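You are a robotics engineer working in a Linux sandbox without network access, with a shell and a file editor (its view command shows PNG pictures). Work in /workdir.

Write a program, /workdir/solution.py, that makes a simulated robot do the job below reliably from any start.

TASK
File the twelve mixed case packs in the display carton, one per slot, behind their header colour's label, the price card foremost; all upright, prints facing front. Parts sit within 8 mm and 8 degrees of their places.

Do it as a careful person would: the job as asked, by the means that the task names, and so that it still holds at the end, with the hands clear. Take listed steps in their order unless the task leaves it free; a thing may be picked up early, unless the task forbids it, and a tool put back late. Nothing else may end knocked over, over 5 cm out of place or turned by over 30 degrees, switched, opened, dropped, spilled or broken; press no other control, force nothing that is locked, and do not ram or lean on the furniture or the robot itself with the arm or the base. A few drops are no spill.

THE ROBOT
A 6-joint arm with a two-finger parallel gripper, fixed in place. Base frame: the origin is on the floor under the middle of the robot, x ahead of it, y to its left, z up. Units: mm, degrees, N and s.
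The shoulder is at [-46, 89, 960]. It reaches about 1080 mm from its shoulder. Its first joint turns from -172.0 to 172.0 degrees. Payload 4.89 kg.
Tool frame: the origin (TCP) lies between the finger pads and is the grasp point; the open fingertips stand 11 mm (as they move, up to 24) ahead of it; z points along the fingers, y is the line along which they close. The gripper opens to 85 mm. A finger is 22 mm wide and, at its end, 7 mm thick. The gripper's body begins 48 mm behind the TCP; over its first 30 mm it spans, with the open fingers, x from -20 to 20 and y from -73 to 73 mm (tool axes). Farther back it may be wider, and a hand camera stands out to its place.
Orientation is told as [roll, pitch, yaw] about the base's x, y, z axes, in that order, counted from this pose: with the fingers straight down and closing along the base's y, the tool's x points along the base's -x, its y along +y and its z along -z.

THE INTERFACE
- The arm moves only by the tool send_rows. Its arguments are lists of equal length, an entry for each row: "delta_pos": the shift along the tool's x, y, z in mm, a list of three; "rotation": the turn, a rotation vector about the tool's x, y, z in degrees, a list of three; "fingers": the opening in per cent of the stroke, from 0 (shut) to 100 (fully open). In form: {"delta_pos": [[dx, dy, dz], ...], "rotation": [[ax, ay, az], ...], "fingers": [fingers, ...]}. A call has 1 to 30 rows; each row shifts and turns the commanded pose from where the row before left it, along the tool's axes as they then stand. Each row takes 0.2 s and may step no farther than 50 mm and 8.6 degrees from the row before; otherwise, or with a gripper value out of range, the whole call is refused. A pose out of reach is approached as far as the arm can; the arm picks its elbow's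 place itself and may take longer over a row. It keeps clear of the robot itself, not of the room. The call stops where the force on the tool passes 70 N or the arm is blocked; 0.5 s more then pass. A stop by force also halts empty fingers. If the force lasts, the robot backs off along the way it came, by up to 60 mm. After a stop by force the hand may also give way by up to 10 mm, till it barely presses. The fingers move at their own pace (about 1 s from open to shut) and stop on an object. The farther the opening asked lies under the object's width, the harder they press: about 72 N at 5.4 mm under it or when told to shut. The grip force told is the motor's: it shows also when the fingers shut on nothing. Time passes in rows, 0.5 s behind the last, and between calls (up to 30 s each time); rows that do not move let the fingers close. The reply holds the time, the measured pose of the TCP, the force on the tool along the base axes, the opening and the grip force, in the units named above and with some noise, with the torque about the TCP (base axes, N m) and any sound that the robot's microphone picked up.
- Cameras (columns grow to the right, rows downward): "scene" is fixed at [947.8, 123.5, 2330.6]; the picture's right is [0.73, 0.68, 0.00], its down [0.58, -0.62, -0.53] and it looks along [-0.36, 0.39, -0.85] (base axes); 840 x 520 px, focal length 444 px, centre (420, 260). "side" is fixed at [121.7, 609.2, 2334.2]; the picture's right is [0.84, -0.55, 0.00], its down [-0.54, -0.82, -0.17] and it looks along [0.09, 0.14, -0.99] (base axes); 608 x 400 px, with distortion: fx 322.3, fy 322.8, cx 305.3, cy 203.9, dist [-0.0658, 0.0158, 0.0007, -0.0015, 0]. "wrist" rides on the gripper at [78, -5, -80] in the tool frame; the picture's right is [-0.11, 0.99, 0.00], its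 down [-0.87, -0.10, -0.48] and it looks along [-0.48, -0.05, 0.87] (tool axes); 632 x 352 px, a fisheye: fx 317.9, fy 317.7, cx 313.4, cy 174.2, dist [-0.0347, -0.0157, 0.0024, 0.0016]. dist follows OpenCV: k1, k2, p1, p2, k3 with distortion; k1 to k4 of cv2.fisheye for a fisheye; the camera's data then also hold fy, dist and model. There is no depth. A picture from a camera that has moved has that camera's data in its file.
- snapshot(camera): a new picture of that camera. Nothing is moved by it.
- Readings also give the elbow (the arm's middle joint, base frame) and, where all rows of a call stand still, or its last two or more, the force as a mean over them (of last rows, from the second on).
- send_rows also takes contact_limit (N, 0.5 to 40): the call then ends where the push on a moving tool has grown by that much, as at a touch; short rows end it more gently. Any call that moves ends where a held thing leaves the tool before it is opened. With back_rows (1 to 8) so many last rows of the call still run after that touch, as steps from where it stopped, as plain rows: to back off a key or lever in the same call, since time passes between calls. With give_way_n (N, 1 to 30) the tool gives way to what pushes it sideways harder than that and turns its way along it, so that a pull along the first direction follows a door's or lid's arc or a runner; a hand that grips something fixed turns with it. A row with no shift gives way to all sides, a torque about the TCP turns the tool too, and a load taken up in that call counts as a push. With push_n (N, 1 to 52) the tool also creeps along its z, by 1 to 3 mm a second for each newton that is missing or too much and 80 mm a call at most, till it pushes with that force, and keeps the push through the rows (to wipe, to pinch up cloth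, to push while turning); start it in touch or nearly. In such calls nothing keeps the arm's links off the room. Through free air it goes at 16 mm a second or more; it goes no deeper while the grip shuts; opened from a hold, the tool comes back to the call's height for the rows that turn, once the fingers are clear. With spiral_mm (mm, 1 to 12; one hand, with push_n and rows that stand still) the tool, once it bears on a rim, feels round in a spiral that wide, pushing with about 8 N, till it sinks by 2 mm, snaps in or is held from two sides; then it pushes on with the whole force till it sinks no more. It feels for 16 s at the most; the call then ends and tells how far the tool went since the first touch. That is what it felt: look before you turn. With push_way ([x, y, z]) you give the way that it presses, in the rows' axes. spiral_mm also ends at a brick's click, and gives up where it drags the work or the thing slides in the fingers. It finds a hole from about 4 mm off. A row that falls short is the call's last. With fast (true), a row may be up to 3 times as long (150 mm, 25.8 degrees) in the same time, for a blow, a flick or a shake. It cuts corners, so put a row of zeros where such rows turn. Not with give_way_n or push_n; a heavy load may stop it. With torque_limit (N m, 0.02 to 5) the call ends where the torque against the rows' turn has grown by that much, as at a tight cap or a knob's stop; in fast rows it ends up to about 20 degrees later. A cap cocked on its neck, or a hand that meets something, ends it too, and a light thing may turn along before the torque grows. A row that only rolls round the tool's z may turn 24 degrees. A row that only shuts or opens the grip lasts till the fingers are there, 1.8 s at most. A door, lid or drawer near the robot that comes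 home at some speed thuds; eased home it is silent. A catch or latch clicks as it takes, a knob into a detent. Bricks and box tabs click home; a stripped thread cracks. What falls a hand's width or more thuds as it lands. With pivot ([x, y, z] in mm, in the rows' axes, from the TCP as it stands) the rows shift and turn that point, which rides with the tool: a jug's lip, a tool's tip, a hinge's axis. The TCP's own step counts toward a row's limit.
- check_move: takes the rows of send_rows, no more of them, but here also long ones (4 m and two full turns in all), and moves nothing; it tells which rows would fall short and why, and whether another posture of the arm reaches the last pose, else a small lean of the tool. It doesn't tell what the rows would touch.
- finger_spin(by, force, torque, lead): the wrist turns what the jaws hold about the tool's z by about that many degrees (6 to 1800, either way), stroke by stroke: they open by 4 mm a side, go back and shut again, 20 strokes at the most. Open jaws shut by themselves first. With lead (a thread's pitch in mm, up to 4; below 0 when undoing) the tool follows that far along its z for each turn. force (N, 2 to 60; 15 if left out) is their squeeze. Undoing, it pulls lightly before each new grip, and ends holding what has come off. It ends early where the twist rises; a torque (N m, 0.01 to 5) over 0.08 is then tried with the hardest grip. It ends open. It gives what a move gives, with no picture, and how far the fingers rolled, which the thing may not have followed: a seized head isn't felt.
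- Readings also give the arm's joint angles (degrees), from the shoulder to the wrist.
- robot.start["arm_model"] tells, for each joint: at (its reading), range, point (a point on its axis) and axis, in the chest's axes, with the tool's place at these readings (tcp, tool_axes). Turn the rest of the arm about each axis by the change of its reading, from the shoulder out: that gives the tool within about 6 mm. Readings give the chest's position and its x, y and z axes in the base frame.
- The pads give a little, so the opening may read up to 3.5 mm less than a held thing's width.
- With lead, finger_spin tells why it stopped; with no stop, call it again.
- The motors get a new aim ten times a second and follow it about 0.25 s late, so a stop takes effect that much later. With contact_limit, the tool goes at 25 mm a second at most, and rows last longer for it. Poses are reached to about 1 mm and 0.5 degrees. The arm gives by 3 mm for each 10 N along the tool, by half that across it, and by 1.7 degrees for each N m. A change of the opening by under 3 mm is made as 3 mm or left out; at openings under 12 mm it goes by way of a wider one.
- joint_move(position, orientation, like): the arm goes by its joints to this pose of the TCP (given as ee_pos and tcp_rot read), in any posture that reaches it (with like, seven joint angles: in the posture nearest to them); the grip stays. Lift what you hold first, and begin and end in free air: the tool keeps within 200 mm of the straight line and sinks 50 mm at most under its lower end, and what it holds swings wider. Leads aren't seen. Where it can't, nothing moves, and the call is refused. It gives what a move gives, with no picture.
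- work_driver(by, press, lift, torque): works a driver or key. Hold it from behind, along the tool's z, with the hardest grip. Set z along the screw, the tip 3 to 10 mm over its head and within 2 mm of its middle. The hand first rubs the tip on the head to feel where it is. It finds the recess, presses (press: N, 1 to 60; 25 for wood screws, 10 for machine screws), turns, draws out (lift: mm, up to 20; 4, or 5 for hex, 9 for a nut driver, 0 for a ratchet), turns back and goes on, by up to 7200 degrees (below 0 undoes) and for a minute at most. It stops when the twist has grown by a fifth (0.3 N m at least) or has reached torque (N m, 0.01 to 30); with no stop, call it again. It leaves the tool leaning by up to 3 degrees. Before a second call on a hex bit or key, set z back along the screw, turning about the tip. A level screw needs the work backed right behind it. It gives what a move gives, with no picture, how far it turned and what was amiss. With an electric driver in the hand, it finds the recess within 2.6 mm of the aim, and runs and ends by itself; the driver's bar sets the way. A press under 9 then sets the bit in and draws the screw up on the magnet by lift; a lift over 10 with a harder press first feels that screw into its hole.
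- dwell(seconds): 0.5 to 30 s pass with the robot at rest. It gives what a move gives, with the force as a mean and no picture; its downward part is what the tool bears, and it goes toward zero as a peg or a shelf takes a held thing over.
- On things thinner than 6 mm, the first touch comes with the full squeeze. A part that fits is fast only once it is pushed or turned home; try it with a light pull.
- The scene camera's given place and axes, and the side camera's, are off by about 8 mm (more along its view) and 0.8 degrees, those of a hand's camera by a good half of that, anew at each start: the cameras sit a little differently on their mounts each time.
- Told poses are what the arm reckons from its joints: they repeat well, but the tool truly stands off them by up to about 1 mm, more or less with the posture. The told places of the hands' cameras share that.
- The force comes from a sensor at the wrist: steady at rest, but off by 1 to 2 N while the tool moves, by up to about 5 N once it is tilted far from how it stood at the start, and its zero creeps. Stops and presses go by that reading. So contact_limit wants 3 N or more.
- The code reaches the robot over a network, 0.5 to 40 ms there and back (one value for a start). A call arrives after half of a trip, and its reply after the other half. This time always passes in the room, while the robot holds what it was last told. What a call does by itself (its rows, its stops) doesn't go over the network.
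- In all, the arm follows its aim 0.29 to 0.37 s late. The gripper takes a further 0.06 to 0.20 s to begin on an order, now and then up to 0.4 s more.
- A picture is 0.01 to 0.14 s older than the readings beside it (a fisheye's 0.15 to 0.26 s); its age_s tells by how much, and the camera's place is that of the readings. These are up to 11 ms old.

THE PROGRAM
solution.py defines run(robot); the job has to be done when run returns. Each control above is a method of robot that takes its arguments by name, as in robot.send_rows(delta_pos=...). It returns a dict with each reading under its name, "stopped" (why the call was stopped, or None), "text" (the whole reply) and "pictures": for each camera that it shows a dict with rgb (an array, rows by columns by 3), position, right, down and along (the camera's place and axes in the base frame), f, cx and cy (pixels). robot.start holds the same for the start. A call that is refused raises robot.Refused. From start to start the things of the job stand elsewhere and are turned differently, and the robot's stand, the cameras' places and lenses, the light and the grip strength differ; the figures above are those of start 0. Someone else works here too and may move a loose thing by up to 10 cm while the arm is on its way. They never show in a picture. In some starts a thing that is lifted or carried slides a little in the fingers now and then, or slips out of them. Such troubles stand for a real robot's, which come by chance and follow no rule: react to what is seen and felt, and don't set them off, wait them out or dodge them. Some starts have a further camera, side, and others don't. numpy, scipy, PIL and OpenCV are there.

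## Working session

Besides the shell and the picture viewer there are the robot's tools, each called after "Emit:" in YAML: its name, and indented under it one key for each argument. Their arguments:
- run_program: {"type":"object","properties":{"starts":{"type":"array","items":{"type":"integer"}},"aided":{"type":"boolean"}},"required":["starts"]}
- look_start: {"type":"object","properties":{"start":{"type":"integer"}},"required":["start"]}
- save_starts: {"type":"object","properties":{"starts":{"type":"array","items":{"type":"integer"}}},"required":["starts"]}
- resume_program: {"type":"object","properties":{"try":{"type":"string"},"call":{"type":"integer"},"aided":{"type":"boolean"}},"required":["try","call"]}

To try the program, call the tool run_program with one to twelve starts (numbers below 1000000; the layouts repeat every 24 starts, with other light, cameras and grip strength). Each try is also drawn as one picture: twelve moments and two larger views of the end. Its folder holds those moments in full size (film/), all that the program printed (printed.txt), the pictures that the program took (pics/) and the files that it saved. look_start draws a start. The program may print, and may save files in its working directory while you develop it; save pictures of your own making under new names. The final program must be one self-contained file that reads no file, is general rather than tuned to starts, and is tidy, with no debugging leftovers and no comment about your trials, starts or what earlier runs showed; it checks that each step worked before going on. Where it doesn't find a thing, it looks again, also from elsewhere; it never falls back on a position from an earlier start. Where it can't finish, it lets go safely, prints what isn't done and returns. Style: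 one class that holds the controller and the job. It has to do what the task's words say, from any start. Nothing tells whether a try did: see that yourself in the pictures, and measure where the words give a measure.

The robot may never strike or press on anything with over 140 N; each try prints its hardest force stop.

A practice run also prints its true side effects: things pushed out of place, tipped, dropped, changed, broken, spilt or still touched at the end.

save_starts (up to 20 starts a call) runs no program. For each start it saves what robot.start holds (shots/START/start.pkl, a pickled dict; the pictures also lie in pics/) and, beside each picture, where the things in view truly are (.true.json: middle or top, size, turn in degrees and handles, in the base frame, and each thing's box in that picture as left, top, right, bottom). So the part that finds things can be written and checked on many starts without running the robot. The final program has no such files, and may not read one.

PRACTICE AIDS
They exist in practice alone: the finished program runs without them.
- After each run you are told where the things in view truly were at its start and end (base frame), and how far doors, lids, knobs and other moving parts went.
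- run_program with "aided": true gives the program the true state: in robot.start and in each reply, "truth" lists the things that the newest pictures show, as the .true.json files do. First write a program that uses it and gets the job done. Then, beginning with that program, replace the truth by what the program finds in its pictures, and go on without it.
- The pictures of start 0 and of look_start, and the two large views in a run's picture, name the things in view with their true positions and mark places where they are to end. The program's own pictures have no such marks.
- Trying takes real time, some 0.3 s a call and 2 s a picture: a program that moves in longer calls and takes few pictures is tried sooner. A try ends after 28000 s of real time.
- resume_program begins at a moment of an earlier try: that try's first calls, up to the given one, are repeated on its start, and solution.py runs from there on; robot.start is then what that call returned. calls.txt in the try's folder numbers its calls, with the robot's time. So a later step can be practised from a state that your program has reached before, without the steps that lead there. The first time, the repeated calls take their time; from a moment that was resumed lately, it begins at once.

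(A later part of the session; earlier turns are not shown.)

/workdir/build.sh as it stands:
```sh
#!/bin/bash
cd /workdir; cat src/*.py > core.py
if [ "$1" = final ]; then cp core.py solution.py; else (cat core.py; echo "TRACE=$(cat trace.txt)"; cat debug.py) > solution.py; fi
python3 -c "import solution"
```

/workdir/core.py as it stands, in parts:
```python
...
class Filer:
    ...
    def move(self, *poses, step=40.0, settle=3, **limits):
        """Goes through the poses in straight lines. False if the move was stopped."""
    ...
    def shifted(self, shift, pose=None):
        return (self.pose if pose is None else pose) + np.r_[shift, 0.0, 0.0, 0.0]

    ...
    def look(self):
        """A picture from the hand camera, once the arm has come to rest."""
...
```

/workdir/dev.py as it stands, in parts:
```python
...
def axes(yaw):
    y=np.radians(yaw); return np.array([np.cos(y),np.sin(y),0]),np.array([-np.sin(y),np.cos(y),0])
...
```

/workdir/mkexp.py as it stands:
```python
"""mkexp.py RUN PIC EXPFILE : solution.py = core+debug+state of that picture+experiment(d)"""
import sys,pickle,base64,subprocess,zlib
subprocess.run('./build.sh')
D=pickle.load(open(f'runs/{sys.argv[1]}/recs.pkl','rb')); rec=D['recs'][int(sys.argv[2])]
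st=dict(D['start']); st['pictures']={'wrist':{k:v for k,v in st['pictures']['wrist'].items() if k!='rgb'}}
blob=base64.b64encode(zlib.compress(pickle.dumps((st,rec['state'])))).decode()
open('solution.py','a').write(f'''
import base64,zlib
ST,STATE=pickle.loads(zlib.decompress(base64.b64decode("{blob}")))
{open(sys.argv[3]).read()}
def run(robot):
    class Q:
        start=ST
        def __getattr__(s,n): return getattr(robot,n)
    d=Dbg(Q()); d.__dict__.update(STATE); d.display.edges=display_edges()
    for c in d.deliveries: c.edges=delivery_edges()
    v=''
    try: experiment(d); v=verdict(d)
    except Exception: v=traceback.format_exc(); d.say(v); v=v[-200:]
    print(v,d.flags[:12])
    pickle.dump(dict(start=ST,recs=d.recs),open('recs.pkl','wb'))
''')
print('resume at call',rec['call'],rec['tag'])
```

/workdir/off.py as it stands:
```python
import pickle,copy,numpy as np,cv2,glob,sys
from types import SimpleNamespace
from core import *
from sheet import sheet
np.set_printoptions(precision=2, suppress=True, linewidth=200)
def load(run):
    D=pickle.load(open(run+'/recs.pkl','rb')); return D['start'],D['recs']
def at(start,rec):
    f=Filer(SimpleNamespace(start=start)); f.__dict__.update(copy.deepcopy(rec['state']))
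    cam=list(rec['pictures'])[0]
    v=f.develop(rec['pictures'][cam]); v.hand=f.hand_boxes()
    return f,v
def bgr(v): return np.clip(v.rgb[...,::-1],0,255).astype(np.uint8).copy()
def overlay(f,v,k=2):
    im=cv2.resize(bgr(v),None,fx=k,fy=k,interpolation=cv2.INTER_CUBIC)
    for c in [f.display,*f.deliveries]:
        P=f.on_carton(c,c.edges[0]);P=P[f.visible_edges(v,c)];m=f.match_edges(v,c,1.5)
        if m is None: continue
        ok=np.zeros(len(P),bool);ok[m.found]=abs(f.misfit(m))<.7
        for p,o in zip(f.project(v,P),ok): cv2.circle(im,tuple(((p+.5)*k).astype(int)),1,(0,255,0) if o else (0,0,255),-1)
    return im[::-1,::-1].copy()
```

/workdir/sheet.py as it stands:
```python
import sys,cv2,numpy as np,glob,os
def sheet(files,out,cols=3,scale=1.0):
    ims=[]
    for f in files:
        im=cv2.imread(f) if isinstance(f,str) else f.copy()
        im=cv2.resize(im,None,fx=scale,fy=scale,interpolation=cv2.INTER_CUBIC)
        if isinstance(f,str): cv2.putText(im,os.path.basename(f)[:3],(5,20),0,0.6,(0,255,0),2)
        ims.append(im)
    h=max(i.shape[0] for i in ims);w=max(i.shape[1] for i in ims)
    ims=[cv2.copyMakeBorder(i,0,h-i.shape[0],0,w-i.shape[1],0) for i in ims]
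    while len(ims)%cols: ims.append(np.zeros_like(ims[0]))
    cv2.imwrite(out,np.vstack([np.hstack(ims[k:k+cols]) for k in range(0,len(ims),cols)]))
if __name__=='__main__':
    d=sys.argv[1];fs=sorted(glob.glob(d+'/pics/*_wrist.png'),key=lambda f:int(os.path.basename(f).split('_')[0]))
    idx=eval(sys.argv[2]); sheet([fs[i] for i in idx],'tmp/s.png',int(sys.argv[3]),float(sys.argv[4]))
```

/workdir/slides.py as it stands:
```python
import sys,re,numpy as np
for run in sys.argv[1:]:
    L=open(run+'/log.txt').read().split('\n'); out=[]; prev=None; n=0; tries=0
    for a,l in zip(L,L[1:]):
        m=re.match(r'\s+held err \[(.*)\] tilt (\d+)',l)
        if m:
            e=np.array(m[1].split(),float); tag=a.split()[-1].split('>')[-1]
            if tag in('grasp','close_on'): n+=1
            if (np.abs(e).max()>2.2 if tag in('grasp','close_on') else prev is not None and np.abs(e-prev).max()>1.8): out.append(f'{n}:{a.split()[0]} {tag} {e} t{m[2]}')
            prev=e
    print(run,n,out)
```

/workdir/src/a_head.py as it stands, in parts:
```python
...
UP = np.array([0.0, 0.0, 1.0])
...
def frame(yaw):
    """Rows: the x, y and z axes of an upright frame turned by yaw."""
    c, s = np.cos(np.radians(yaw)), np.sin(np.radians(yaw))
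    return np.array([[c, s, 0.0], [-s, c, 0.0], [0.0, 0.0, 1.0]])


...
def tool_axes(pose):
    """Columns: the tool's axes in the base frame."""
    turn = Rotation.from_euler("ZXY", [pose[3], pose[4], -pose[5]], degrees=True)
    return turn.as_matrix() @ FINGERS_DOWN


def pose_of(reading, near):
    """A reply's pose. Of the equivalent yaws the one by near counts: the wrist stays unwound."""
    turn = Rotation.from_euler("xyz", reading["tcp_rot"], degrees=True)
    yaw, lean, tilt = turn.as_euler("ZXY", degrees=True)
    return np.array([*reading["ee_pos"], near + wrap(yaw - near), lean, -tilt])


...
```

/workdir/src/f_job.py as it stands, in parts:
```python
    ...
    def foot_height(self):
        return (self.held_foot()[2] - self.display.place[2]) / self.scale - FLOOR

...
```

Emit:
run_program:
  starts: [5,16,18,19,20,21,22,23]
  aided: true

```text
start 5: the program ran to its end; ended at 992 s after 534 calls; force stops 0; side effects: none; picture: runs/017_start5/film.png
truly, at the start (base frame, mm): yellow-topped case pack middle [228.0, 764.0, 876.0], turned 45.0 degrees; teal-topped case pack middle [177.0, 815.0, 876.0], turned 45.0 degrees; pink-topped case pack middle [767.0, 306.0, 876.0], turned -133.0 degrees; pink-topped case pack middle [151.0, 842.0, 876.0], turned 45.0 degrees; yellow-topped case pack middle [202.0, 789.0, 876.0], turned 45.0 degrees; teal-topped case pack middle [684.0, 381.0, 876.0], turned -132.0 degrees; pink-topped case pack middle [281.0, 711.0, 876.0], turned 45.0 degrees; yellow-topped case pack middle [658.0, 404.0, 876.0], turned -132.0 degrees; teal-topped case pack middle [255.0, 737.0, 876.0], turned 45.0 degrees; yellow-topped case pack middle [739.0, 330.0, 876.0], turned -132.0 degrees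; teal-topped case pack middle [712.0, 355.0, 876.0], turned -132.0 degrees; pink-topped case pack middle [631.0, 428.0, 876.0], turned -132.0 degrees; price card middle [641.0, 298.0, 798.0], turned -42.0 degrees
truly, at the end (base frame, mm): yellow-topped case pack middle [385.0, 657.0, 876.0], turned -42.0 degrees; teal-topped case pack middle [515.0, 455.0, 876.0], turned -42.0 degrees; pink-topped case pack middle [425.0, 529.0, 876.0], turned -42.0 degrees; pink-topped case pack middle [446.0, 556.0, 876.0], turned -42.0 degrees; yellow-topped case pack middle [366.0, 637.0, 876.0], turned -42.0 degrees; teal-topped case pack middle [579.0, 526.0, 876.0], turned -42.0 degrees; pink-topped case pack middle [475.0, 585.0, 876.0], turned -42.0 degrees; yellow-topped case pack middle [411.0, 687.0, 876.0], turned -42.0 degrees; teal-topped case pack middle [539.0, 480.0, 876.0], turned -42.0 degrees; yellow-topped case pack middle [341.0, 613.0, 876.0], turned -42.0 degrees; teal-topped case pack middle [557.0, 500.0, 876.0], turned -42.0 degrees; pink-topped case pack middle [494.0, 604.0, 876.0], turned -42.0 degrees; price card middle [408.0, 511.0, 798.0], turned -42.0 degrees; display carton middle [456.0, 563.0, 775.0], turned -42.0 degrees
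All packs and the card are filed.
VERDICT OK 13 worst 6.3 [] ['text#101', 'LOST#101', 'h49#269', 'held#442', 'held#445']

start 16: the program ran to its end; ended at 945 s after 528 calls; force stops 0; side effects: none; picture: runs/017_start16/film.png
truly, at the start (base frame, mm): yellow-topped case pack middle [288.0, 764.0, 863.0], turned 43.0 degrees; teal-topped case pack middle [353.0, 695.0, 863.0], turned 43.0 degrees; pink-topped case pack middle [335.0, 714.0, 863.0], turned 43.0 degrees; pink-topped case pack middle [820.0, 302.0, 863.0], turned 44.0 degrees; yellow-topped case pack middle [886.0, 234.0, 863.0], turned 44.0 degrees; teal-topped case pack middle [374.0, 672.0, 863.0], turned 43.0 degrees; pink-topped case pack middle [865.0, 255.0, 863.0], turned -136.0 degrees; yellow-topped case pack middle [309.0, 741.0, 863.0], turned -137.0 degrees; teal-topped case pack middle [777.0, 345.0, 863.0], turned -136.0 degrees; yellow-topped case pack middle [394.0, 650.0, 863.0], turned 43.0 degrees; teal-topped case pack middle [799.0, 323.0, 863.0], turned -136.0 degrees; pink-topped case pack middle [847.0, 273.0, 863.0], turned 44.0 degrees; price card middle [778.0, 233.0, 796.0], turned -46.0 degrees; display carton middle [557.0, 467.0, 776.0], turned -57.0 degrees
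truly, at the end (base frame, mm): yellow-topped case pack middle [499.0, 550.0, 863.0], turned -57.0 degrees; teal-topped case pack middle [578.0, 360.0, 863.0], turned -57.0 degrees; pink-topped case pack middle [554.0, 463.0, 863.0], turned -57.0 degrees; pink-topped case pack middle [599.0, 492.0, 863.0], turned -57.0 degrees; yellow-topped case pack middle [472.0, 531.0, 863.0], turned -57.0 degrees; teal-topped case pack middle [606.0, 377.0, 863.0], turned -57.0 degrees; pink-topped case pack middle [530.0, 450.0, 863.0], turned -57.0 degrees; yellow-topped case pack middle [519.0, 561.0, 863.0], turned -57.0 degrees; teal-topped case pack middle [656.0, 410.0, 863.0], turned -57.0 degrees; yellow-topped case pack middle [548.0, 581.0, 863.0], turned -57.0 degrees; teal-topped case pack middle [627.0, 393.0, 863.0], turned -57.0 degrees; pink-topped case pack middle [578.0, 482.0, 863.0], turned -57.0 degrees; price card middle [506.0, 435.0, 796.0], turned -57.0 degrees; display carton middle [557.0, 467.0, 776.0], turned -57.0 degrees; delivery carton middle [332.0, 693.0, 776.0], turned -47.0 degrees
truly, parts that move: sealer time dial turns from -45 (shut) to 45 (open) degrees: -19.9 at the start, -19.9 to -19.9 on the way, -19.9 at the end
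All packs and the card are filed.
VERDICT OK 13 worst 5.3 [] ['held#107', 'held#110', 'text#275', 'LOST#275', 'held#299', 'held#302', 'h6#307', 'held#436', 'held#439', 'h32#445', 'locate#507', 'h51#511']

start 18: the program ran to its end; ended at 908 s after 511 calls; force stops 0; side effects: none; picture: runs/017_start18/film.png
truly, at the start (base frame, mm): yellow-topped case pack middle [275.0, 757.0, 859.0], turned 30.0 degrees; teal-topped case pack middle [291.0, 730.0, 859.0], turned 30.0 degrees; pink-topped case pack middle [243.0, 811.0, 859.0], turned 30.0 degrees; pink-topped case pack middle [310.0, 698.0, 859.0], turned 30.0 degrees; yellow-topped case pack middle [259.0, 784.0, 859.0], turned 30.0 degrees; teal-topped case pack middle [230.0, 834.0, 859.0], turned 30.0 degrees; pink-topped case pack middle [677.0, 387.0, 859.0], turned -132.0 degrees; yellow-topped case pack middle [771.0, 304.0, 859.0], turned -132.0 degrees; teal-topped case pack middle [724.0, 346.0, 859.0], turned -132.0 degrees; yellow-topped case pack middle [747.0, 325.0, 859.0], turned -132.0 degrees; teal-topped case pack middle [701.0, 366.0, 859.0], turned -132.0 degrees; pink-topped case pack middle [794.0, 283.0, 859.0], turned -132.0 degrees; price card middle [686.0, 275.0, 792.0], turned -42.0 degrees; display carton middle [503.0, 527.0, 772.0], turned -33.0 degrees; delivery carton middle [727.0, 321.0, 772.0], turned -42.0 degrees
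truly, at the end (base frame, mm): yellow-topped case pack middle [430.0, 598.0, 859.0], turned -33.0 degrees; teal-topped case pack middle [584.0, 465.0, 859.0], turned -33.0 degrees; pink-topped case pack middle [501.0, 524.0, 859.0], turned -33.0 degrees; pink-topped case pack middle [516.0, 549.0, 859.0], turned -33.0 degrees; yellow-topped case pack middle [414.0, 574.0, 859.0], turned -33.0 degrees; teal-topped case pack middle [570.0, 443.0, 859.0], turned -33.0 degrees; pink-topped case pack middle [531.0, 570.0, 859.0], turned -33.0 degrees; yellow-topped case pack middle [397.0, 550.0, 859.0], turned -33.0 degrees; teal-topped case pack middle [602.0, 493.0, 859.0], turned -33.0 degrees; yellow-topped case pack middle [451.0, 628.0, 859.0], turned -33.0 degrees; teal-topped case pack middle [615.0, 512.0, 859.0], turned -33.0 degrees; pink-topped case pack middle [483.0, 495.0, 859.0], turned -33.0 degrees; price card middle [470.0, 475.0, 792.0], turned -33.0 degrees; display carton middle [503.0, 527.0, 772.0], turned -33.0 degrees
All packs and the card are filed.
VERDICT OK 13 worst 4.5 [] ['held#174', 'held#177', 'h7#182', 'held#240', 'held#243', 'h84#245', 'h48#252', 'held#285', 'held#288', 'held#457', 'held#460', 'h7#465']

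start 19: the program ran to its end; ended at 904 s after 504 calls; force stops 0; side effects: none; picture: runs/017_start19/film.png
truly, at the start (base frame, mm): yellow-topped case pack middle [860.0, 202.0, 862.0], turned -143.0 degrees; teal-topped case pack middle [884.0, 171.0, 862.0], turned -143.0 degrees; pink-topped case pack middle [422.0, 672.0, 862.0], turned 38.0 degrees; pink-topped case pack middle [442.0, 646.0, 862.0], turned 38.0 degrees; yellow-topped case pack middle [919.0, 124.0, 862.0], turned 37.0 degrees; teal-topped case pack middle [482.0, 595.0, 862.0], turned 38.0 degrees; pink-topped case pack middle [462.0, 621.0, 862.0], turned -142.0 degrees; yellow-topped case pack middle [845.0, 224.0, 862.0], turned -143.0 degrees; teal-topped case pack middle [385.0, 719.0, 862.0], turned 38.0 degrees; yellow-topped case pack middle [825.0, 250.0, 862.0], turned 37.0 degrees; teal-topped case pack middle [900.0, 150.0, 862.0], turned -143.0 degrees; pink-topped case pack middle [401.0, 698.0, 862.0], turned -142.0 degrees; price card middle [807.0, 138.0, 792.0], turned -53.0 degrees; display carton middle [602.0, 398.0, 772.0], turned -47.0 degrees; delivery carton middle [858.0, 176.0, 772.0], turned -53.0 degrees
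truly, at the end (base frame, mm): yellow-topped case pack middle [527.0, 469.0, 862.0], turned -46.0 degrees; teal-topped case pack middle [670.0, 316.0, 862.0], turned -47.0 degrees; pink-topped case pack middle [594.0, 390.0, 862.0], turned -47.0 degrees; pink-topped case pack middle [621.0, 417.0, 862.0], turned -47.0 degrees; yellow-topped case pack middle [505.0, 452.0, 862.0], turned -47.0 degrees; teal-topped case pack middle [714.0, 361.0, 862.0], turned -46.0 degrees; pink-topped case pack middle [640.0, 432.0, 862.0], turned -47.0 degrees; yellow-topped case pack middle [547.0, 491.0, 862.0], turned -47.0 degrees; teal-topped case pack middle [689.0, 336.0, 862.0], turned -46.0 degrees; yellow-topped case pack middle [568.0, 508.0, 862.0], turned -47.0 degrees; teal-topped case pack middle [645.0, 293.0, 862.0], turned -46.0 degrees; pink-topped case pack middle [573.0, 368.0, 862.0], turned -47.0 degrees; price card middle [557.0, 355.0, 792.0], turned -47.0 degrees; display carton middle [602.0, 398.0, 772.0], turned -47.0 degrees; delivery carton middle [420.0, 646.0, 772.0], turned -52.0 degrees
All packs and the card are filed.
VERDICT OK 13 worst 5.1 [] ['held#72', 'h6#79', 'held#281', 'held#284', 'held#452', 'held#455', 'held#487', 'held#490', 'h31#495']

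start 20: the program ran to its end; ended at 1065 s after 603 calls; force stops 0; side effects: none; picture: runs/017_start20/film.png
truly, at the start (base frame, mm): yellow-topped case pack middle [311.0, 816.0, 882.0], turned 49.0 degrees; teal-topped case pack middle [339.0, 792.0, 882.0], turned 49.0 degrees; pink-topped case pack middle [366.0, 768.0, 882.0], turned 49.0 degrees; pink-topped case pack middle [394.0, 744.0, 882.0], turned 49.0 degrees; yellow-topped case pack middle [422.0, 720.0, 882.0], turned 49.0 degrees; teal-topped case pack middle [449.0, 697.0, 882.0], turned 49.0 degrees; pink-topped case pack middle [809.0, 330.0, 882.0], turned -132.0 degrees; yellow-topped case pack middle [782.0, 355.0, 882.0], turned -132.0 degrees; teal-topped case pack middle [755.0, 379.0, 882.0], turned -132.0 degrees; yellow-topped case pack middle [868.0, 277.0, 882.0], turned -132.0 degrees; teal-topped case pack middle [837.0, 305.0, 882.0], turned -132.0 degrees; pink-topped case pack middle [895.0, 252.0, 882.0], turned -132.0 degrees; price card middle [765.0, 249.0, 804.0], turned -42.0 degrees
truly, at the end (base frame, mm): yellow-topped case pack middle [495.0, 594.0, 882.0], turned -41.0 degrees; teal-topped case pack middle [650.0, 414.0, 882.0], turned -41.0 degrees; pink-topped case pack middle [624.0, 494.0, 902.0], turned -44.0 degrees; pink-topped case pack middle [608.0, 544.0, 882.0], turned -41.0 degrees; yellow-topped case pack middle [521.0, 620.0, 882.0], turned -41.0 degrees; teal-topped case pack middle [667.0, 432.0, 882.0], turned -41.0 degrees; pink-topped case pack middle [624.0, 561.0, 882.0], turned -41.0 degrees; yellow-topped case pack middle [542.0, 645.0, 882.0], turned -41.0 degrees; teal-topped case pack middle [717.0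, 492.0, 882.0], turned -41.0 degrees; yellow-topped case pack middle [468.0, 563.0, 882.0], turned -41.0 degrees; teal-topped case pack middle [697.0, 467.0, 882.0], turned -41.0 degrees; pink-topped case pack middle [584.0, 516.0, 934.0], turned -41.0 degrees; price card middle [543.0, 465.0, 804.0], turned -41.0 degrees; display carton middle [588.0, 520.0, 781.0], turned -41.0 degrees
Not filed: a pink pack, a pink pack.
VERDICT BAD 9 worst 5.7 [('pink-', 51, -3, 29), ('teal-', 8, 0, 4), ('pink-', 7, 0, 3), ('pink-', 53, 0, 7)] ['text#71', 'LOST#71', 'h48#204', 'h45#211', 'text#275', 'LOST#275', 'held#369', 'held#372', 'h5#379', 'held#406', 'held#409', 'h46#415']

start 21: the program ran to its end; ended at 908 s after 501 calls; force stops 0; side effects: none; picture: runs/017_start21/film.png
truly, at the start (base frame, mm): yellow-topped case pack middle [772.0, 287.0, 869.0], turned 51.0 degrees; teal-topped case pack middle [720.0, 330.0, 869.0], turned 51.0 degrees; pink-topped case pack middle [227.0, 733.0, 869.0], turned 33.0 degrees; pink-topped case pack middle [668.0, 372.0, 869.0], turned 51.0 degrees; yellow-topped case pack middle [642.0, 393.0, 869.0], turned 51.0 degrees; teal-topped case pack middle [264.0, 677.0, 869.0], turned 33.0 degrees; pink-topped case pack middle [282.0, 650.0, 869.0], turned -147.0 degrees; yellow-topped case pack middle [694.0, 351.0, 869.0], turned -129.0 degrees; teal-topped case pack middle [245.0, 705.0, 869.0], turned -147.0 degrees; yellow-topped case pack middle [208.0, 761.0, 869.0], turned -147.0 degrees; teal-topped case pack middle [190.0, 789.0, 869.0], turned -147.0 degrees; pink-topped case pack middle [746.0, 308.0, 869.0], turned -129.0 degrees; price card middle [657.0, 274.0, 798.0], turned -39.0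 degrees; display carton middle [454.0, 512.0, 777.0], turned -47.0 degrees; delivery carton middle [698.0, 324.0, 777.0], turned -39.0 degrees
truly, at the end (base frame, mm): yellow-topped case pack middle [356.0, 566.0, 869.0], turned -47.0 degrees; teal-topped case pack middle [571.0, 473.0, 869.0], turned -47.0 degrees; pink-topped case pack middle [447.0, 505.0, 869.0], turned -47.0 degrees; pink-topped case pack middle [495.0, 553.0, 869.0], turned -47.0 degrees; yellow-topped case pack middle [425.0, 629.0, 869.0], turned -47.0 degrees; teal-topped case pack middle [547.0, 451.0, 869.0], turned -47.0 degrees; pink-topped case pack middle [470.0, 525.0, 869.0], turned -47.0 degrees; yellow-topped case pack middle [398.0, 605.0, 869.0], turned -47.0 degrees; teal-topped case pack middle [519.0, 427.0, 869.0], turned -47.0 degrees; yellow-topped case pack middle [378.0, 588.0, 869.0], turned -47.0 degrees; teal-topped case pack middle [501.0, 409.0, 869.0], turned -47.0 degrees; pink-topped case pack middle [425.0, 485.0, 869.0], turned -48.0 degrees; price card middle [407.0, 468.0, 798.0], turned -47.0 degrees; display carton middle [454.0, 512.0, 777.0], turned -47.0 degrees; delivery carton middle [223.0, 707.0, 777.0], turned -57.0 degrees
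All packs and the card are filed.
VERDICT OK 13 worst 6.3 [] ['locate#452']

start 22: the program ran to its end; ended at 896 s after 499 calls; force stops 0; side effects: none; picture: runs/017_start22/film.png
truly, at the start (base frame, mm): yellow-topped case pack middle [677.0, 348.0, 871.0], turned -116.0 degrees; teal-topped case pack middle [647.0, 363.0, 871.0], turned -116.0 degrees; pink-topped case pack middle [737.0, 320.0, 871.0], turned -116.0 degrees; pink-topped case pack middle [766.0, 305.0, 871.0], turned -116.0 degrees; yellow-topped case pack middle [337.0, 685.0, 871.0], turned 36.0 degrees; teal-topped case pack middle [317.0, 711.0, 871.0], turned 36.0 degrees; pink-topped case pack middle [239.0, 818.0, 871.0], turned 36.0 degrees; yellow-topped case pack middle [708.0, 334.0, 871.0], turned -116.0 degrees; teal-topped case pack middle [797.0, 290.0, 871.0], turned -116.0 degrees; yellow-topped case pack middle [278.0, 764.0, 871.0], turned 36.0 degrees; teal-topped case pack middle [298.0, 738.0, 871.0], turned 36.0 degrees; pink-topped case pack middle [259.0, 791.0, 871.0], turned 36.0 degrees; price card middle [690.0, 251.0, 801.0], turned -26.0 degrees; delivery carton middle [718.0, 309.0, 780.0], turned -26.0 degrees; display carton middle [489.0, 539.0, 780.0], turned -47.0 degrees
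truly, at the end (base frame, mm): yellow-topped case pack middle [458.0, 656.0, 871.0], turned -47.0 degrees; teal-topped case pack middle [603.0, 500.0, 872.0], turned -47.0 degrees; pink-topped case pack middle [530.0, 576.0, 872.0], turned -47.0 degrees; pink-topped case pack middle [462.0, 516.0, 871.0], turned -47.0 degrees; yellow-topped case pack middle [414.0, 612.0, 871.0], turned -47.0 degrees; teal-topped case pack middle [581.0, 479.0, 872.0], turned -47.0 degrees; pink-topped case pack middle [486.0, 535.0, 872.0], turned -47.0 degrees; yellow-topped case pack middle [436.0, 635.0, 871.0], turned -47.0 degrees; teal-topped case pack middle [535.0, 435.0, 872.0], turned -47.0 degrees; yellow-topped case pack middle [390.0, 592.0, 871.0], turned -47.0 degrees; teal-topped case pack middle [554.0, 455.0, 871.0], turned -47.0 degrees; pink-topped case pack middle [508.0, 556.0, 872.0], turned -47.0 degrees; price card middle [443.0, 496.0, 801.0], turned -47.0 degrees; display carton middle [489.0, 539.0, 780.0], turned -47.0 degrees; delivery carton middle [718.0, 309.0, 780.0], turned -26.0 degrees
All packs and the card are filed.
VERDICT OK 13 worst 4.4 [] []

start 23: the program ran to its end; ended at 899 s after 503 calls; force stops 0; side effects: none; picture: runs/017_start23/film.png
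truly, at the start (base frame, mm): yellow-topped case pack middle [392.0, 774.0, 860.0], turned 57.0 degrees; teal-topped case pack middle [364.0, 792.0, 860.0], turned 57.0 degrees; pink-topped case pack middle [420.0, 756.0, 860.0], turned 57.0 degrees; pink-topped case pack middle [853.0, 369.0, 860.0], turned -151.0 degrees; yellow-topped case pack middle [475.0, 720.0, 860.0], turned 57.0 degrees; teal-topped case pack middle [503.0, 702.0, 860.0], turned 57.0 degrees; pink-topped case pack middle [901.0, 282.0, 860.0], turned -151.0 degrees; yellow-topped case pack middle [917.0, 252.0, 860.0], turned -151.0 degrees; teal-topped case pack middle [885.0, 311.0, 860.0], turned -151.0 degrees; yellow-topped case pack middle [448.0, 738.0, 860.0], turned 57.0 degrees; teal-topped case pack middle [869.0, 339.0, 860.0], turned -151.0 degrees; pink-topped case pack middle [933.0, 224.0, 860.0], turned -151.0 degrees; price card middle [823.0, 254.0, 790.0], turned -61.0 degrees
truly, at the end (base frame, mm): yellow-topped case pack middle [560.0, 555.0, 860.0], turned -42.0 degrees; teal-topped case pack middle [697.0, 390.0, 860.0], turned -42.0 degrees; pink-topped case pack middle [640.0, 482.0, 860.0], turned -42.0 degrees; pink-topped case pack middle [685.0, 535.0, 860.0], turned -42.0 degrees; yellow-topped case pack middle [603.0, 600.0, 860.0], turned -42.0 degrees; teal-topped case pack middle [719.0, 415.0, 860.0], turned -42.0 degrees; pink-topped case pack middle [658.0, 507.0, 860.0], turned -42.0 degrees; yellow-topped case pack middle [542.0, 534.0, 860.0], turned -42.0 degrees; teal-topped case pack middle [742.0, 441.0, 860.0], turned -42.0 degrees; yellow-topped case pack middle [580.0, 577.0, 860.0], turned -42.0 degrees; teal-topped case pack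 middle [759.0, 459.0, 860.0], turned -42.0 degrees; pink-topped case pack middle [617.0, 462.0, 860.0], turned -42.0 degrees; price card middle [603.0, 444.0, 790.0], turned -42.0 degrees; display carton middle [646.0, 492.0, 769.0], turned -42.0 degrees
All packs and the card are filed.
VERDICT OK 13 worst 4.2 [] []
```

```bash
cd /workdir && python3 slides.py runs/017* | cut -c1-420; sed -n '/^#400 /,/^#43[0-9] /p' runs/017_start20/log.txt | cut -c1-165 | head -34; grep -h -B3 "leaves\|left the\|no longer\|lost" runs/017_start5/log.txt | cut -c1-260 | head -8
```

```text
runs/017_start16 14 ['2:#107 carry [ 1.   0.  -4.1] t0', '8:#299 carry [-0.   0.4 -6.7] t0', '12:#436 carry [ -0.4  -0.6 -30.5] t1']
runs/017_start18 13 ['1:#75 carry [-0.5 -0.3 -1.6] t0', '2:#109 carry [ 0.2  0.2 -2. ] t0', '4:#174 carry [-0.2 -0.2 -5.4] t1', '6:#240 carry [  0.8  -0.6 -31.7] t0', '6:#248 lower [ 1.2 -0.1 -2.4] t1', '7:#285 carry [-0.1 -1.1 -3.3] t0', '8:#317 carry [-0.5 -0.7 -2.5] t1', '12:#457 carry [ 0.1  0.1 -5.7] t0']
runs/017_start19 13 ['1:#72 lower [ 0.7 -0.4 -5.3] t0', '7:#281 carry [ 1.2  0.1 -3.8] t0', '12:#452 carry [ 0.1  0.1 -3.3] t0', '13:#487 carry [  0.2  -0.4 -29.8] t0']
runs/017_start20 15 ['10:#369 carry [-0.4  0.2 -5.2] t0', '11:#406 carry [-0.7 -0.2 -5.1] t1', '11:#418 lower [-5.5 -0.   1.1] t4', '11:#425 lower [-8.5 -0.3  2.9] t5', '14:#537 carry [-0.4 -0.1 -5.6] t0', '15:#578 lower [-1.1 -0.1 29.9] t1']
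runs/017_start21 13 []
runs/017_start22 13 []
runs/017_start23 13 []
runs/017_start5 14 ['3:#129 lower [-0.9 -0.1 -3. ] t0', '12:#442 carry [-0.5  0.2 -3.8] t1', '13:#479 carry [ 0.9  0.5 -2.5] t1']
#100 pic 24 file>grasp>close_on
   held err [-0.8 -0.4  0.4] tilt 0 yaw -180
   -> grasp [(-51.0, 17.3, None)] True
  #101 mv carry 161.1 [660.5, 402.2, 1059.3] [0.2, -0.2, 47.8] [0.0, -0.3, -0.9] 0.0 ['stopped in row 5: the held thing left the tool; the commanded pose is now the measured one']
--
  #104 mv set_fingers 165.5 [660.6, 402.3, 1101.1] [0.2, -0.2, 47.8] [0.2, 0.1, -0.6] 0.0 
  #105 mv set_fingers 167.0 [660.6, 402.3, 1101.1] [0.2, -0.2, 47.8] [0.0, -0.2, -0.8] 12.8 
  #106 mv read_pack 169.7 [529.4, 415.5, 1070.8] [0.0, -19.6, -2.1] [0.6, -0.5, -0.9] 85.3 
```

```bash
cd /workdir && sed -n '/^#406 /,/^#44[0-9] /p' runs/017_start20/log.txt | cut -c1-150 | head -40; sed -n '/^#19[5-9] /,/^#22[0-9] /p' runs/017_start20/log.txt | grep -v " mv " | cut -c1-150
```

```text
#406 pic 78 file>transfer>carry
   held err [-0.7 -0.2 -5.1] tilt 1 yaw 0
   search dis 0.79 moved [-1.  -0.   0.  -0.1] err [-0.6  0.8 -0.   0.1] 2nd 0.23
  #407 mv carry 715.2 [574.2, 508.0, 1093.6] [0.1, -0.2, -42.0] [-0.1, -0.1, 0.1] 2.1 
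   -> carry [(-17.0, 17.3, None), (0.0, -8.5, 'pink')] True
#409 pic 79 file>transfer>insert>lower>lower
   held err [-1.2 -0.3 -4.5] tilt 0 yaw 0
   search dis 0.93 moved [ 0.6 -0.2  0.   0.1] err [-0.1  1.1 -0.   0.2] 2nd 0.41
  #410 mv lower 718.0 [574.4, 507.1, 1093.6] [0.1, -0.2, -41.5] [-0.3, 0.3, -0.4] 2.1 
  #411 mv lower 724.2 [574.7, 507.2, 1057.5] [0.1, -0.2, -42.0] [-0.5, 0.0, -0.4] 2.1 
  #412 mv trim 725.5 [574.4, 507.9, 1057.4] [0.1, -0.1, -42.0] [-0.3, -0.5, -0.1] 2.1 
  #413 mv trim 726.7 [574.7, 507.0, 1057.3] [0.1, -0.2, -42.0] [-0.6, 0.3, -0.6] 2.1 
  #414 mv trim 728.0 [574.3, 508.2, 1057.4] [0.1, -0.1, -42.0] [-0.6, 0.1, -0.7] 2.1 
  #415 mv lower 733.4 [574.7, 507.0, 1043.8] [-0.3, 0.4, -41.9] [0.2, -0.3, 2.7] 2.1 ['stopped in row 25: the force on the tool changed by as much as 
   LOWER (0.0, -8.5) along 0.0 skew 0.0 h 45.8
  #416 mv insert 736.1 [571.4, 508.2, 1093.1] [0.3, -0.6, -42.0] [-0.2, -0.2, -0.8] 2.1 
#418 pic 80 file>transfer>insert>lower>lower
   held err [-5.5 -0.   1.1] tilt 4 yaw 0
   search dis 0.87 moved [ 0.1  0.   0.  -0. ] err [-0.8  0.5 -0.   0.2] 2nd 0.66
  #419 mv lower 738.8 [563.3, 518.4, 1093.3] [-0.1, -4.2, -42.0] [-0.2, 0.5, -0.7] 2.1 
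  #420 mv lower 745.0 [563.3, 519.2, 1057.0] [0.1, -3.8, -41.6] [-0.3, 0.0, -0.5] 2.1 
  #421 mv trim 746.3 [562.7, 517.1, 1057.1] [0.1, -3.8, -41.6] [0.1, 0.4, -0.8] 2.1 
  #422 mv lower 751.4 [561.8, 517.3, 1045.0] [-0.3, -3.4, -41.5] [0.3, -0.1, 2.6] 2.1 ['stopped in row 23: the force on the tool changed by as much as
   LOWER (0.0, -8.5) along 0.0 skew 3.5 h 47.2
  #423 mv insert 754.2 [571.9, 508.2, 1093.4] [0.4, -0.5, -41.5] [-0.1, 0.2, -0.9] 2.1 
#425 pic 81 file>transfer>insert>lower>lower
   held err [-8.5 -0.3  2.9] tilt 5 yaw 0
   search dis 0.86 moved [-0.2  0.1  0.   0. ] err [-1.   0.5 -0.   0.2] 2nd 0.58
  #426 mv lower 757.0 [588.3, 494.9, 1093.1] [-0.2, 3.9, -41.9] [0.2, 0.8, -0.3] 2.1 
  #427 mv lower 763.2 [588.2, 495.4, 1056.6] [-0.2, 3.9, -41.9] [-0.4, 0.1, -0.5] 2.1 
  #428 mv trim 764.5 [589.3, 495.8, 1056.4] [-0.2, 3.9, -41.9] [0.0, 0.0, -0.2] 2.1 
  #429 mv lower 770.1 [590.0, 494.7, 1036.9] [0.0, 3.9, -41.9] [-1.5, 0.2, 0.2] 2.1 
  #430 mv lower 771.2 [590.0, 495.4, 1036.8] [0.0, 3.8, -41.8] [-0.8, 0.1, 1.8] 2.1 ['stopped in row 3: the force on the tool changed by as much as wa
   LOWER (0.0, -8.5) along 2.0 skew -3.5 h 39.8
   -> insert [(0.0, -8.5, 'pink')] True
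  #431 mv set_fingers 772.4 [589.9, 495.5, 1036.0] [0.1, 3.1, -41.8] [-1.2, -0.2, 0.4] 16.0 
  #432 mv release 773.6 [590.0, 494.9, 1078.0] [0.2, 3.1, -41.8] [-0.3, -0.4, -0.7] 16.0 
  #433 mv set_fingers 775.1 [590.0, 494.9, 1078.1] [0.2, 3.1, -41.8] [-0.5, -0.4, -0.7] 0.0 
  #434 mv set_fingers 776.3 [590.0, 494.9, 1078.1] [0.2, 3.1, -41.8] [-0.5, -0.3, -0.6] 12.8 
  #435 mv read_pack 780.0 [512.6, 443.1, 1064.6] [-0.1, -15.0, 47.9] [-0.5, 0.5, -0.5] 85.3 
#197 pic 42 file>transfer>carry
   held err [-0.1  0.   1.3] tilt 1 yaw -180
   search dis 0.87 moved [-1.4 -0.2  0.  -0. ] err [-0.6  0.8 -0.   0.1] 2nd 0.6
   -> carry [(17.0, 17.3, None), (108.0, 23.5, 'teal')] True
#200 pic 43 file>transfer>insert>lower>lower
   held err [ 1.1 -0.1  1.2] tilt 1 yaw -180
   search dis 0.9 moved [ 0.8 -0.7  0.   0.1] err [ 0.4  0.8 -0.   0.2] 2nd 0.77
   LOWER (108.0, 23.5) along 0.0 skew 0.0 h 48.3
#207 pic 44 file>transfer>insert>lower>lower
   held err [0.4 0.4 1.6] tilt 1 yaw 180
   search dis 0.88 moved [-0.   0.2  0.  -0. ] err [ 0.2  0.9 -0.   0.2] 2nd 0.47
   LOWER (108.0, 23.5) along 0.0 skew 3.5 h 44.7
#214 pic 45 file>transfer>insert>lower>lower
   held err [ 1.3 -0.1  1.4] tilt 1 yaw 180
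   search dis 0.88 moved [-0.2 -0.3  0.   0. ] err [ 0.3  0.6 -0.   0.2] 2nd 0.48
   LOWER (108.0, 23.5) along -2.0 skew -3.5 h 0.0
   -> insert [(108.0, 23.5, 'teal')] True
#227 pic 46 file>inspect>inspect>read_pack
```

```bash
cd /workdir && grep -h "   grip " runs/017_start20/log.txt | head -1; cat > x2.py <<'EOF'
def experiment(d):
    d.reading=d.robot.dwell(seconds=.5); d.pose=pose_of(d.reading,d.pose[3]); p0=d.pose.copy()
    print([k for k in d.reading]); print(d.reading['text'][:330])
    for sec in (.5,1.,2.):
        F=[]
        for k in range(6):
            r=d.robot.dwell(seconds=sec); F.append(np.r_[r['wrist_force'],r.get('mean force',[0,0,0]),r['ft_torque']])
        print(sec,np.std(F,0).round(3))
    for step in (.4,.8,1.6):
        o=[]
        for lim in (.5,.8,1.2,1.8):
            d.move(p0); goal=d.shifted(-UP*24); n=0
            while n<8 and not d.move(goal,step=step,settle=0,contact_limit=lim): n+=1
            o.append((lim,n,round(d.pose[2]-p0[2])))
        print(step,o)
EOF
python3 mkexp.py 017_start20 79 x2.py
```

```text
   grip 2.1 51.2 tilt 0
resume at call 409 file>transfer>insert>lower>lower
```

Emit:
resume_program:
  try: "017_start20"
  call: 409
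  aided: true

```text
start 20: the program ran to its end; ended at 886 s after 86 calls; force stops 0; side effects: filed a3 is still touched; picture: runs/018_start20/film.png
truly, at the start (base frame, mm): yellow-topped case pack middle [311.0, 816.0, 882.0], turned 49.0 degrees; teal-topped case pack middle [339.0, 792.0, 882.0], turned 49.0 degrees; pink-topped case pack middle [366.0, 768.0, 882.0], turned 49.0 degrees; pink-topped case pack middle [394.0, 744.0, 882.0], turned 49.0 degrees; yellow-topped case pack middle [422.0, 720.0, 882.0], turned 49.0 degrees; teal-topped case pack middle [449.0, 697.0, 882.0], turned 49.0 degrees; pink-topped case pack middle [809.0, 330.0, 882.0], turned -132.0 degrees; yellow-topped case pack middle [782.0, 355.0, 882.0], turned -132.0 degrees; teal-topped case pack middle [755.0, 379.0, 882.0], turned -132.0 degrees; yellow-topped case pack middle [868.0, 277.0, 882.0], turned -132.0 degrees; teal-topped case pack middle [837.0, 305.0, 882.0], turned -132.0 degrees; pink-topped case pack middle [895.0, 252.0, 882.0], turned -132.0 degrees; price card middle [765.0, 249.0, 804.0], turned -42.0 degrees
truly, at the end (base frame, mm): yellow-topped case pack middle [311.0, 816.0, 882.0], turned 49.0 degrees; teal-topped case pack middle [339.0, 792.0, 882.0], turned 49.0 degrees; pink-topped case pack middle [574.0, 509.0, 952.0], turned -42.0 degrees; pink-topped case pack middle [598.0, 535.0, 882.0], turned -42.0 degrees; yellow-topped case pack middle [513.0, 613.0, 882.0], turned -42.0 degrees; teal-topped case pack middle [658.0, 428.0, 882.0], turned -42.0 degrees; pink-topped case pack middle [618.0, 555.0, 882.0], turned -42.0 degrees; yellow-topped case pack middle [536.0, 639.0, 882.0], turned -42.0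 degrees; teal-topped case pack middle [708.0, 483.0, 882.0], turned -42.0 degrees; yellow-topped case pack middle [868.0, 277.0, 882.0], turned -132.0 degrees; teal-topped case pack middle [687.0, 457.0, 882.0], turned -42.0 degrees; pink-topped case pack middle [895.0, 252.0, 882.0], turned -132.0 degrees; price card middle [534.0, 460.0, 804.0], turned -42.0 degrees; display carton middle [580.0, 514.0, 781.0], turned -42.0 degrees; packed phone case middle [767.0, 671.0, 756.0], turned -51.0 degrees; empty yellow-topped sleeve middle [663.0, 762.0, 752.0]
['stopped', 'text', 'time', 'ee_pos', 'tcp_rot', 'wrist_force', 'mean force', 'ft_torque', 'grip_width', 'grasp_force', 'joint angles', 'elbow', 'chest position', 'chest axes', 'truth', 'pictures']
time: 717.3
ee_pos: [574.4, 508.1, 1093.8]
tcp_rot: [0.1, -0.2, -42.0]
wrist_force: [-0.2, 0.0, 0.1]
mean force: [-0.17, -0.07, 0.08]
ft_torque: [-0.01, -0.03, 0.03]
grip_width: 2.1
grasp_force: 50.4
joint angles: [34.0, 30.9, 0.0, 57.6, 88.6, 90.1, 76.0]
elbow: [237.0, 128.1, 1325.0]
chest position: [-0.0, 0.1, 960.0]
chest axe
0.5 [0.07 0.1  0.1  0.03 0.02 0.01 0.02 0.01 0.  ]
1.0 [0.05 0.09 0.09 0.01 0.02 0.01 0.01 0.01 0.  ]
2.0 [0.1  0.07 0.07 0.01 0.02 0.02 0.01 0.01 0.01]
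0.4 [(0.5, 8, -11), (0.8, 6, -24), (1.2, 1, -24), (1.8, 0, -25)]
0.8 [(0.5, 8, -12), (0.8, 6, -24), (1.2, 1, -24), (1.8, 0, -25)]
1.6 [(0.5, 8, -10), (0.8, 3, -25), (1.2, 0, -24), (1.8, 0, -24)]
VERDICT BAD 8 worst 4.9 [('yello', 285, 91, 2), ('teal-', 481, 91, 2), ('pink-', 71, 0, 0), ('yello', 490, -90, 1)] ['held#86']
```

```bash
cd /workdir && cat > x2.py <<'EOF'
def experiment(d):
    d.reading=d.robot.dwell(seconds=.5); d.pose=pose_of(d.reading,d.pose[3]); p0=d.pose.copy(); F=frame(p0[3])
    def still():
        r=d.robot.dwell(seconds=.5); return np.r_[F@r['mean force'],F@r['ft_torque']]
    def err():
        d.look(); R=tool_axes(d.pose); h=d.held; mid=h.foot+h.axes[2]*117*d.scale
        t=min([t for t in d.truth if 'topped c' in t['name']],key=lambda t:np.linalg.norm(t['centre']-d.pose[:3]-R@mid))
        return (h.axes@((t['centre']-d.pose[:3])@R-mid)).round(1)
    for step,lim,al in ((.4,1.2,-2),(.4,1.2,-2),(.8,1.2,-2),(.8,1.2,6),(.8,1.6,-2),(1.3,1.6,-2),(.8,3,-2)):
        top=d.shifted(F[0]*al-UP*15,p0); d.move(top); b=still(); goal=d.shifted(-UP*40,top)
        for n in range(4):
            ok=d.move(goal,step=step,settle=0,contact_limit=lim); w=still()-b
            print(step,lim,al,ok,round(d.foot_height(),1),w[[0,2,4]].round(2),end=' | ')
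            if d.foot_height()<56: break
        d.move(d.shifted(UP*12),step=5); print(err())
EOF
python3 mkexp.py 017_start20 79 x2.py
```

```text
resume at call 409 file>transfer>insert>lower>lower
```

Emit:
resume_program:
  try: "017_start20"
  call: 409
  aided: true

```text
start 20: the program ran to its end; ended at 838 s after 61 calls; force stops 0; side effects: filed a3 is still touched; picture: runs/019_start20/film.png
truly, at the start (base frame, mm): yellow-topped case pack middle [311.0, 816.0, 882.0], turned 49.0 degrees; teal-topped case pack middle [339.0, 792.0, 882.0], turned 49.0 degrees; pink-topped case pack middle [366.0, 768.0, 882.0], turned 49.0 degrees; pink-topped case pack middle [394.0, 744.0, 882.0], turned 49.0 degrees; yellow-topped case pack middle [422.0, 720.0, 882.0], turned 49.0 degrees; teal-topped case pack middle [449.0, 697.0, 882.0], turned 49.0 degrees; pink-topped case pack middle [809.0, 330.0, 882.0], turned -132.0 degrees; yellow-topped case pack middle [782.0, 355.0, 882.0], turned -132.0 degrees; teal-topped case pack middle [755.0, 379.0, 882.0], turned -132.0 degrees; yellow-topped case pack middle [868.0, 277.0, 882.0], turned -132.0 degrees; teal-topped case pack middle [837.0, 305.0, 882.0], turned -132.0 degrees; pink-topped case pack middle [895.0, 252.0, 882.0], turned -132.0 degrees; price card middle [765.0, 249.0, 804.0], turned -42.0 degrees
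truly, at the end (base frame, mm): yellow-topped case pack middle [311.0, 816.0, 882.0], turned 49.0 degrees; teal-topped case pack middle [339.0, 792.0, 882.0], turned 49.0 degrees; pink-topped case pack middle [570.0, 512.0, 945.0], turned -42.0 degrees; pink-topped case pack middle [601.0, 538.0, 882.0], turned -42.0 degrees; yellow-topped case pack middle [515.0, 616.0, 882.0], turned -42.0 degrees; teal-topped case pack middle [657.0, 426.0, 882.0], turned -42.0 degrees; pink-topped case pack middle [617.0, 554.0, 882.0], turned -42.0 degrees; yellow-topped case pack middle [537.0, 640.0, 882.0], turned -42.0 degrees; teal-topped case pack middle [709.0, 483.0, 882.0], turned -42.0 degrees; yellow-topped case pack middle [868.0, 277.0, 882.0], turned -132.0 degrees; teal-topped case pack middle [687.0, 457.0, 882.0], turned -42.0 degrees; pink-topped case pack middle [895.0, 252.0, 882.0], turned -132.0 degrees; price card middle [534.0, 460.0, 804.0], turned -42.0 degrees; display carton middle [581.0, 514.0, 781.0], turned -42.0 degrees; packed phone case middle [767.0, 671.0, 756.0], turned -51.0 degrees; empty yellow-topped sleeve middle [663.0, 762.0, 752.0]
0.4 1.2 -2 False 71.3 [0.55 0.45 0.11] | 0.4 1.2 -2 False 55.0 [0.03 0.25 0.  ] | [-1.1  0.1 -5. ]
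0.4 1.2 -2 False 54.2 [-0.5   0.3  -0.06] | [-0.8  0.2 -4.4]
0.8 1.2 -2 False 70.7 [-0.22  1.01 -0.04] | 0.8 1.2 -2 False 54.1 [-0.08  1.04  0.01] | [-1.4 -0.4 -4.3]
0.8 1.2 6 False 53.3 [-0.02  1.91  0.02] | [-0.3  0.  -3.6]
0.8 1.6 -2 False 49.1 [ 0.34  3.98 -0.01] | [-3.2 -0.2 -0.7]
1.3 1.6 -2 False 49.4 [-0.29  1.18 -0.03] | [-2.8  0.1 -0.2]
0.8 3 -2 False 49.2 [-0.09  1.16  0.03] | [-3.5  0.4 -0.9]
VERDICT BAD 8 worst 6.5 [('yello', 285, 91, 2), ('teal-', 481, 91, 2), ('pink-', 64, 0, 2), ('yello', 490, -90, 1)] ['held#11', 'held#20', 'held#29', 'held#37', 'held#45', 'held#60', 'held#61']
```

```bash
cd /workdir && cat > foot.py <<'EOF'
from off import *
import re
A=[]
for run in sys.argv[1:]:
    st,R=load(run); L=open(run+'/log.txt').read().split('\n'); seq=None
    for l in L:
        m=re.match(r'#\d+ pic (\d+) .*lower',l)
        if m: i=int(m[1]); seq=[]
        m=re.match(r'\s+#\d+ mv (\w+) \S+ (\[.*?\]) (\[.*?\])',l)
        if m and seq is not None: seq.append((m[1],eval(m[2]),eval(m[3]),'stopped' in l))
        m=re.match(r'\s+LOWER \((.*), (.*)\) along (\S+) skew (\S+) h (\S+)',l)
        if m:
            S=R[i]['state']; h=S['held']; D=R[i+1]['state']['display']; s=S['scale']
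            goal=D.place[:3]+s*np.array([float(m[1]),float(m[2]),5])@frame(D.place[3]); o=[]
            for tag,p,r,stp in seq:
                P=pose_of(dict(ee_pos=p,tcp_rot=r),0); e=frame(S['pose'][3])@(P[:3]+tool_axes(P)@h.foot-goal); o.append((tag,e[0]-float(m[3]),e[2]/s,stp))
            if float(m[4])==0 and h.size[2]>100: A.append(o)
            seq=None
for o in A[::9]: print([f'{t[0]}{z:.0f}:{e:+.1f}' for t,e,z,_ in o])
for name,f in (('hover',lambda o:o[0]),('first',lambda o:[x for x in o if x[2]<63][0]),('trimmed',lambda o:[x for x in o if x[2]>55][-1]),('in',lambda o:[x for x in o if x[2]<55][0])):
    E=[]
    for o in A:
        try: E.append(f(o)[1])
        except IndexError: pass
    print(name,len(E),np.mean(E).round(2),np.std(E).round(2))
EOF
python3 foot.py runs/017*
```

```text
['l92:+1.0', 'l59:+0.1', 't59:-0.2', 'l39:-0.3', 'l1:-0.9']
['l92:+0.1', 'l58:+0.1', 't58:+0.2', 't58:-0.2', 'l40:-0.8', 'l32:-0.7']
['l92:+0.8', 'l59:+0.6', 't58:+0.4', 't58:-0.6', 't58:+0.3', 'l41:+0.3', 'l3:+0.4']
['l92:+1.2', 'l59:-1.7', 't59:+0.2', 'l41:-0.1', 'l-0:-0.1']
['l92:+0.6', 'l58:+0.3', 'l40:+0.5', 'l0:+0.8']
['l92:+0.1', 'l59:-0.2', 't59:-0.9', 't59:-0.9', 't59:-0.4', 'l40:-0.9', 'l-1:-0.6']
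['l92:+0.7', 'l58:+0.4', 't59:+0.5', 't58:-0.7', 't58:+0.5', 'l40:+0.6', 'l-0:+0.5']
['l92:-0.0', 'l59:-0.3', 'l40:-0.4', 'l-0:-0.7']
['l92:-0.5', 'l60:+0.9', 't60:+0.1', 'l41:-1.0', 'l0:-0.7']
['l92:+0.4', 'l59:+0.5', 't59:-0.1', 'l40:-0.2', 'l0:-0.0']
['l92:-0.1', 'l59:+0.2', 't58:+0.5', 't58:-0.8', 't58:+0.2', 'l40:+0.6', 'l-1:+1.0']
hover 96 0.03 0.72
first 94 -0.05 0.76
trimmed 96 -0.02 0.3
in 94 0.02 0.42
```

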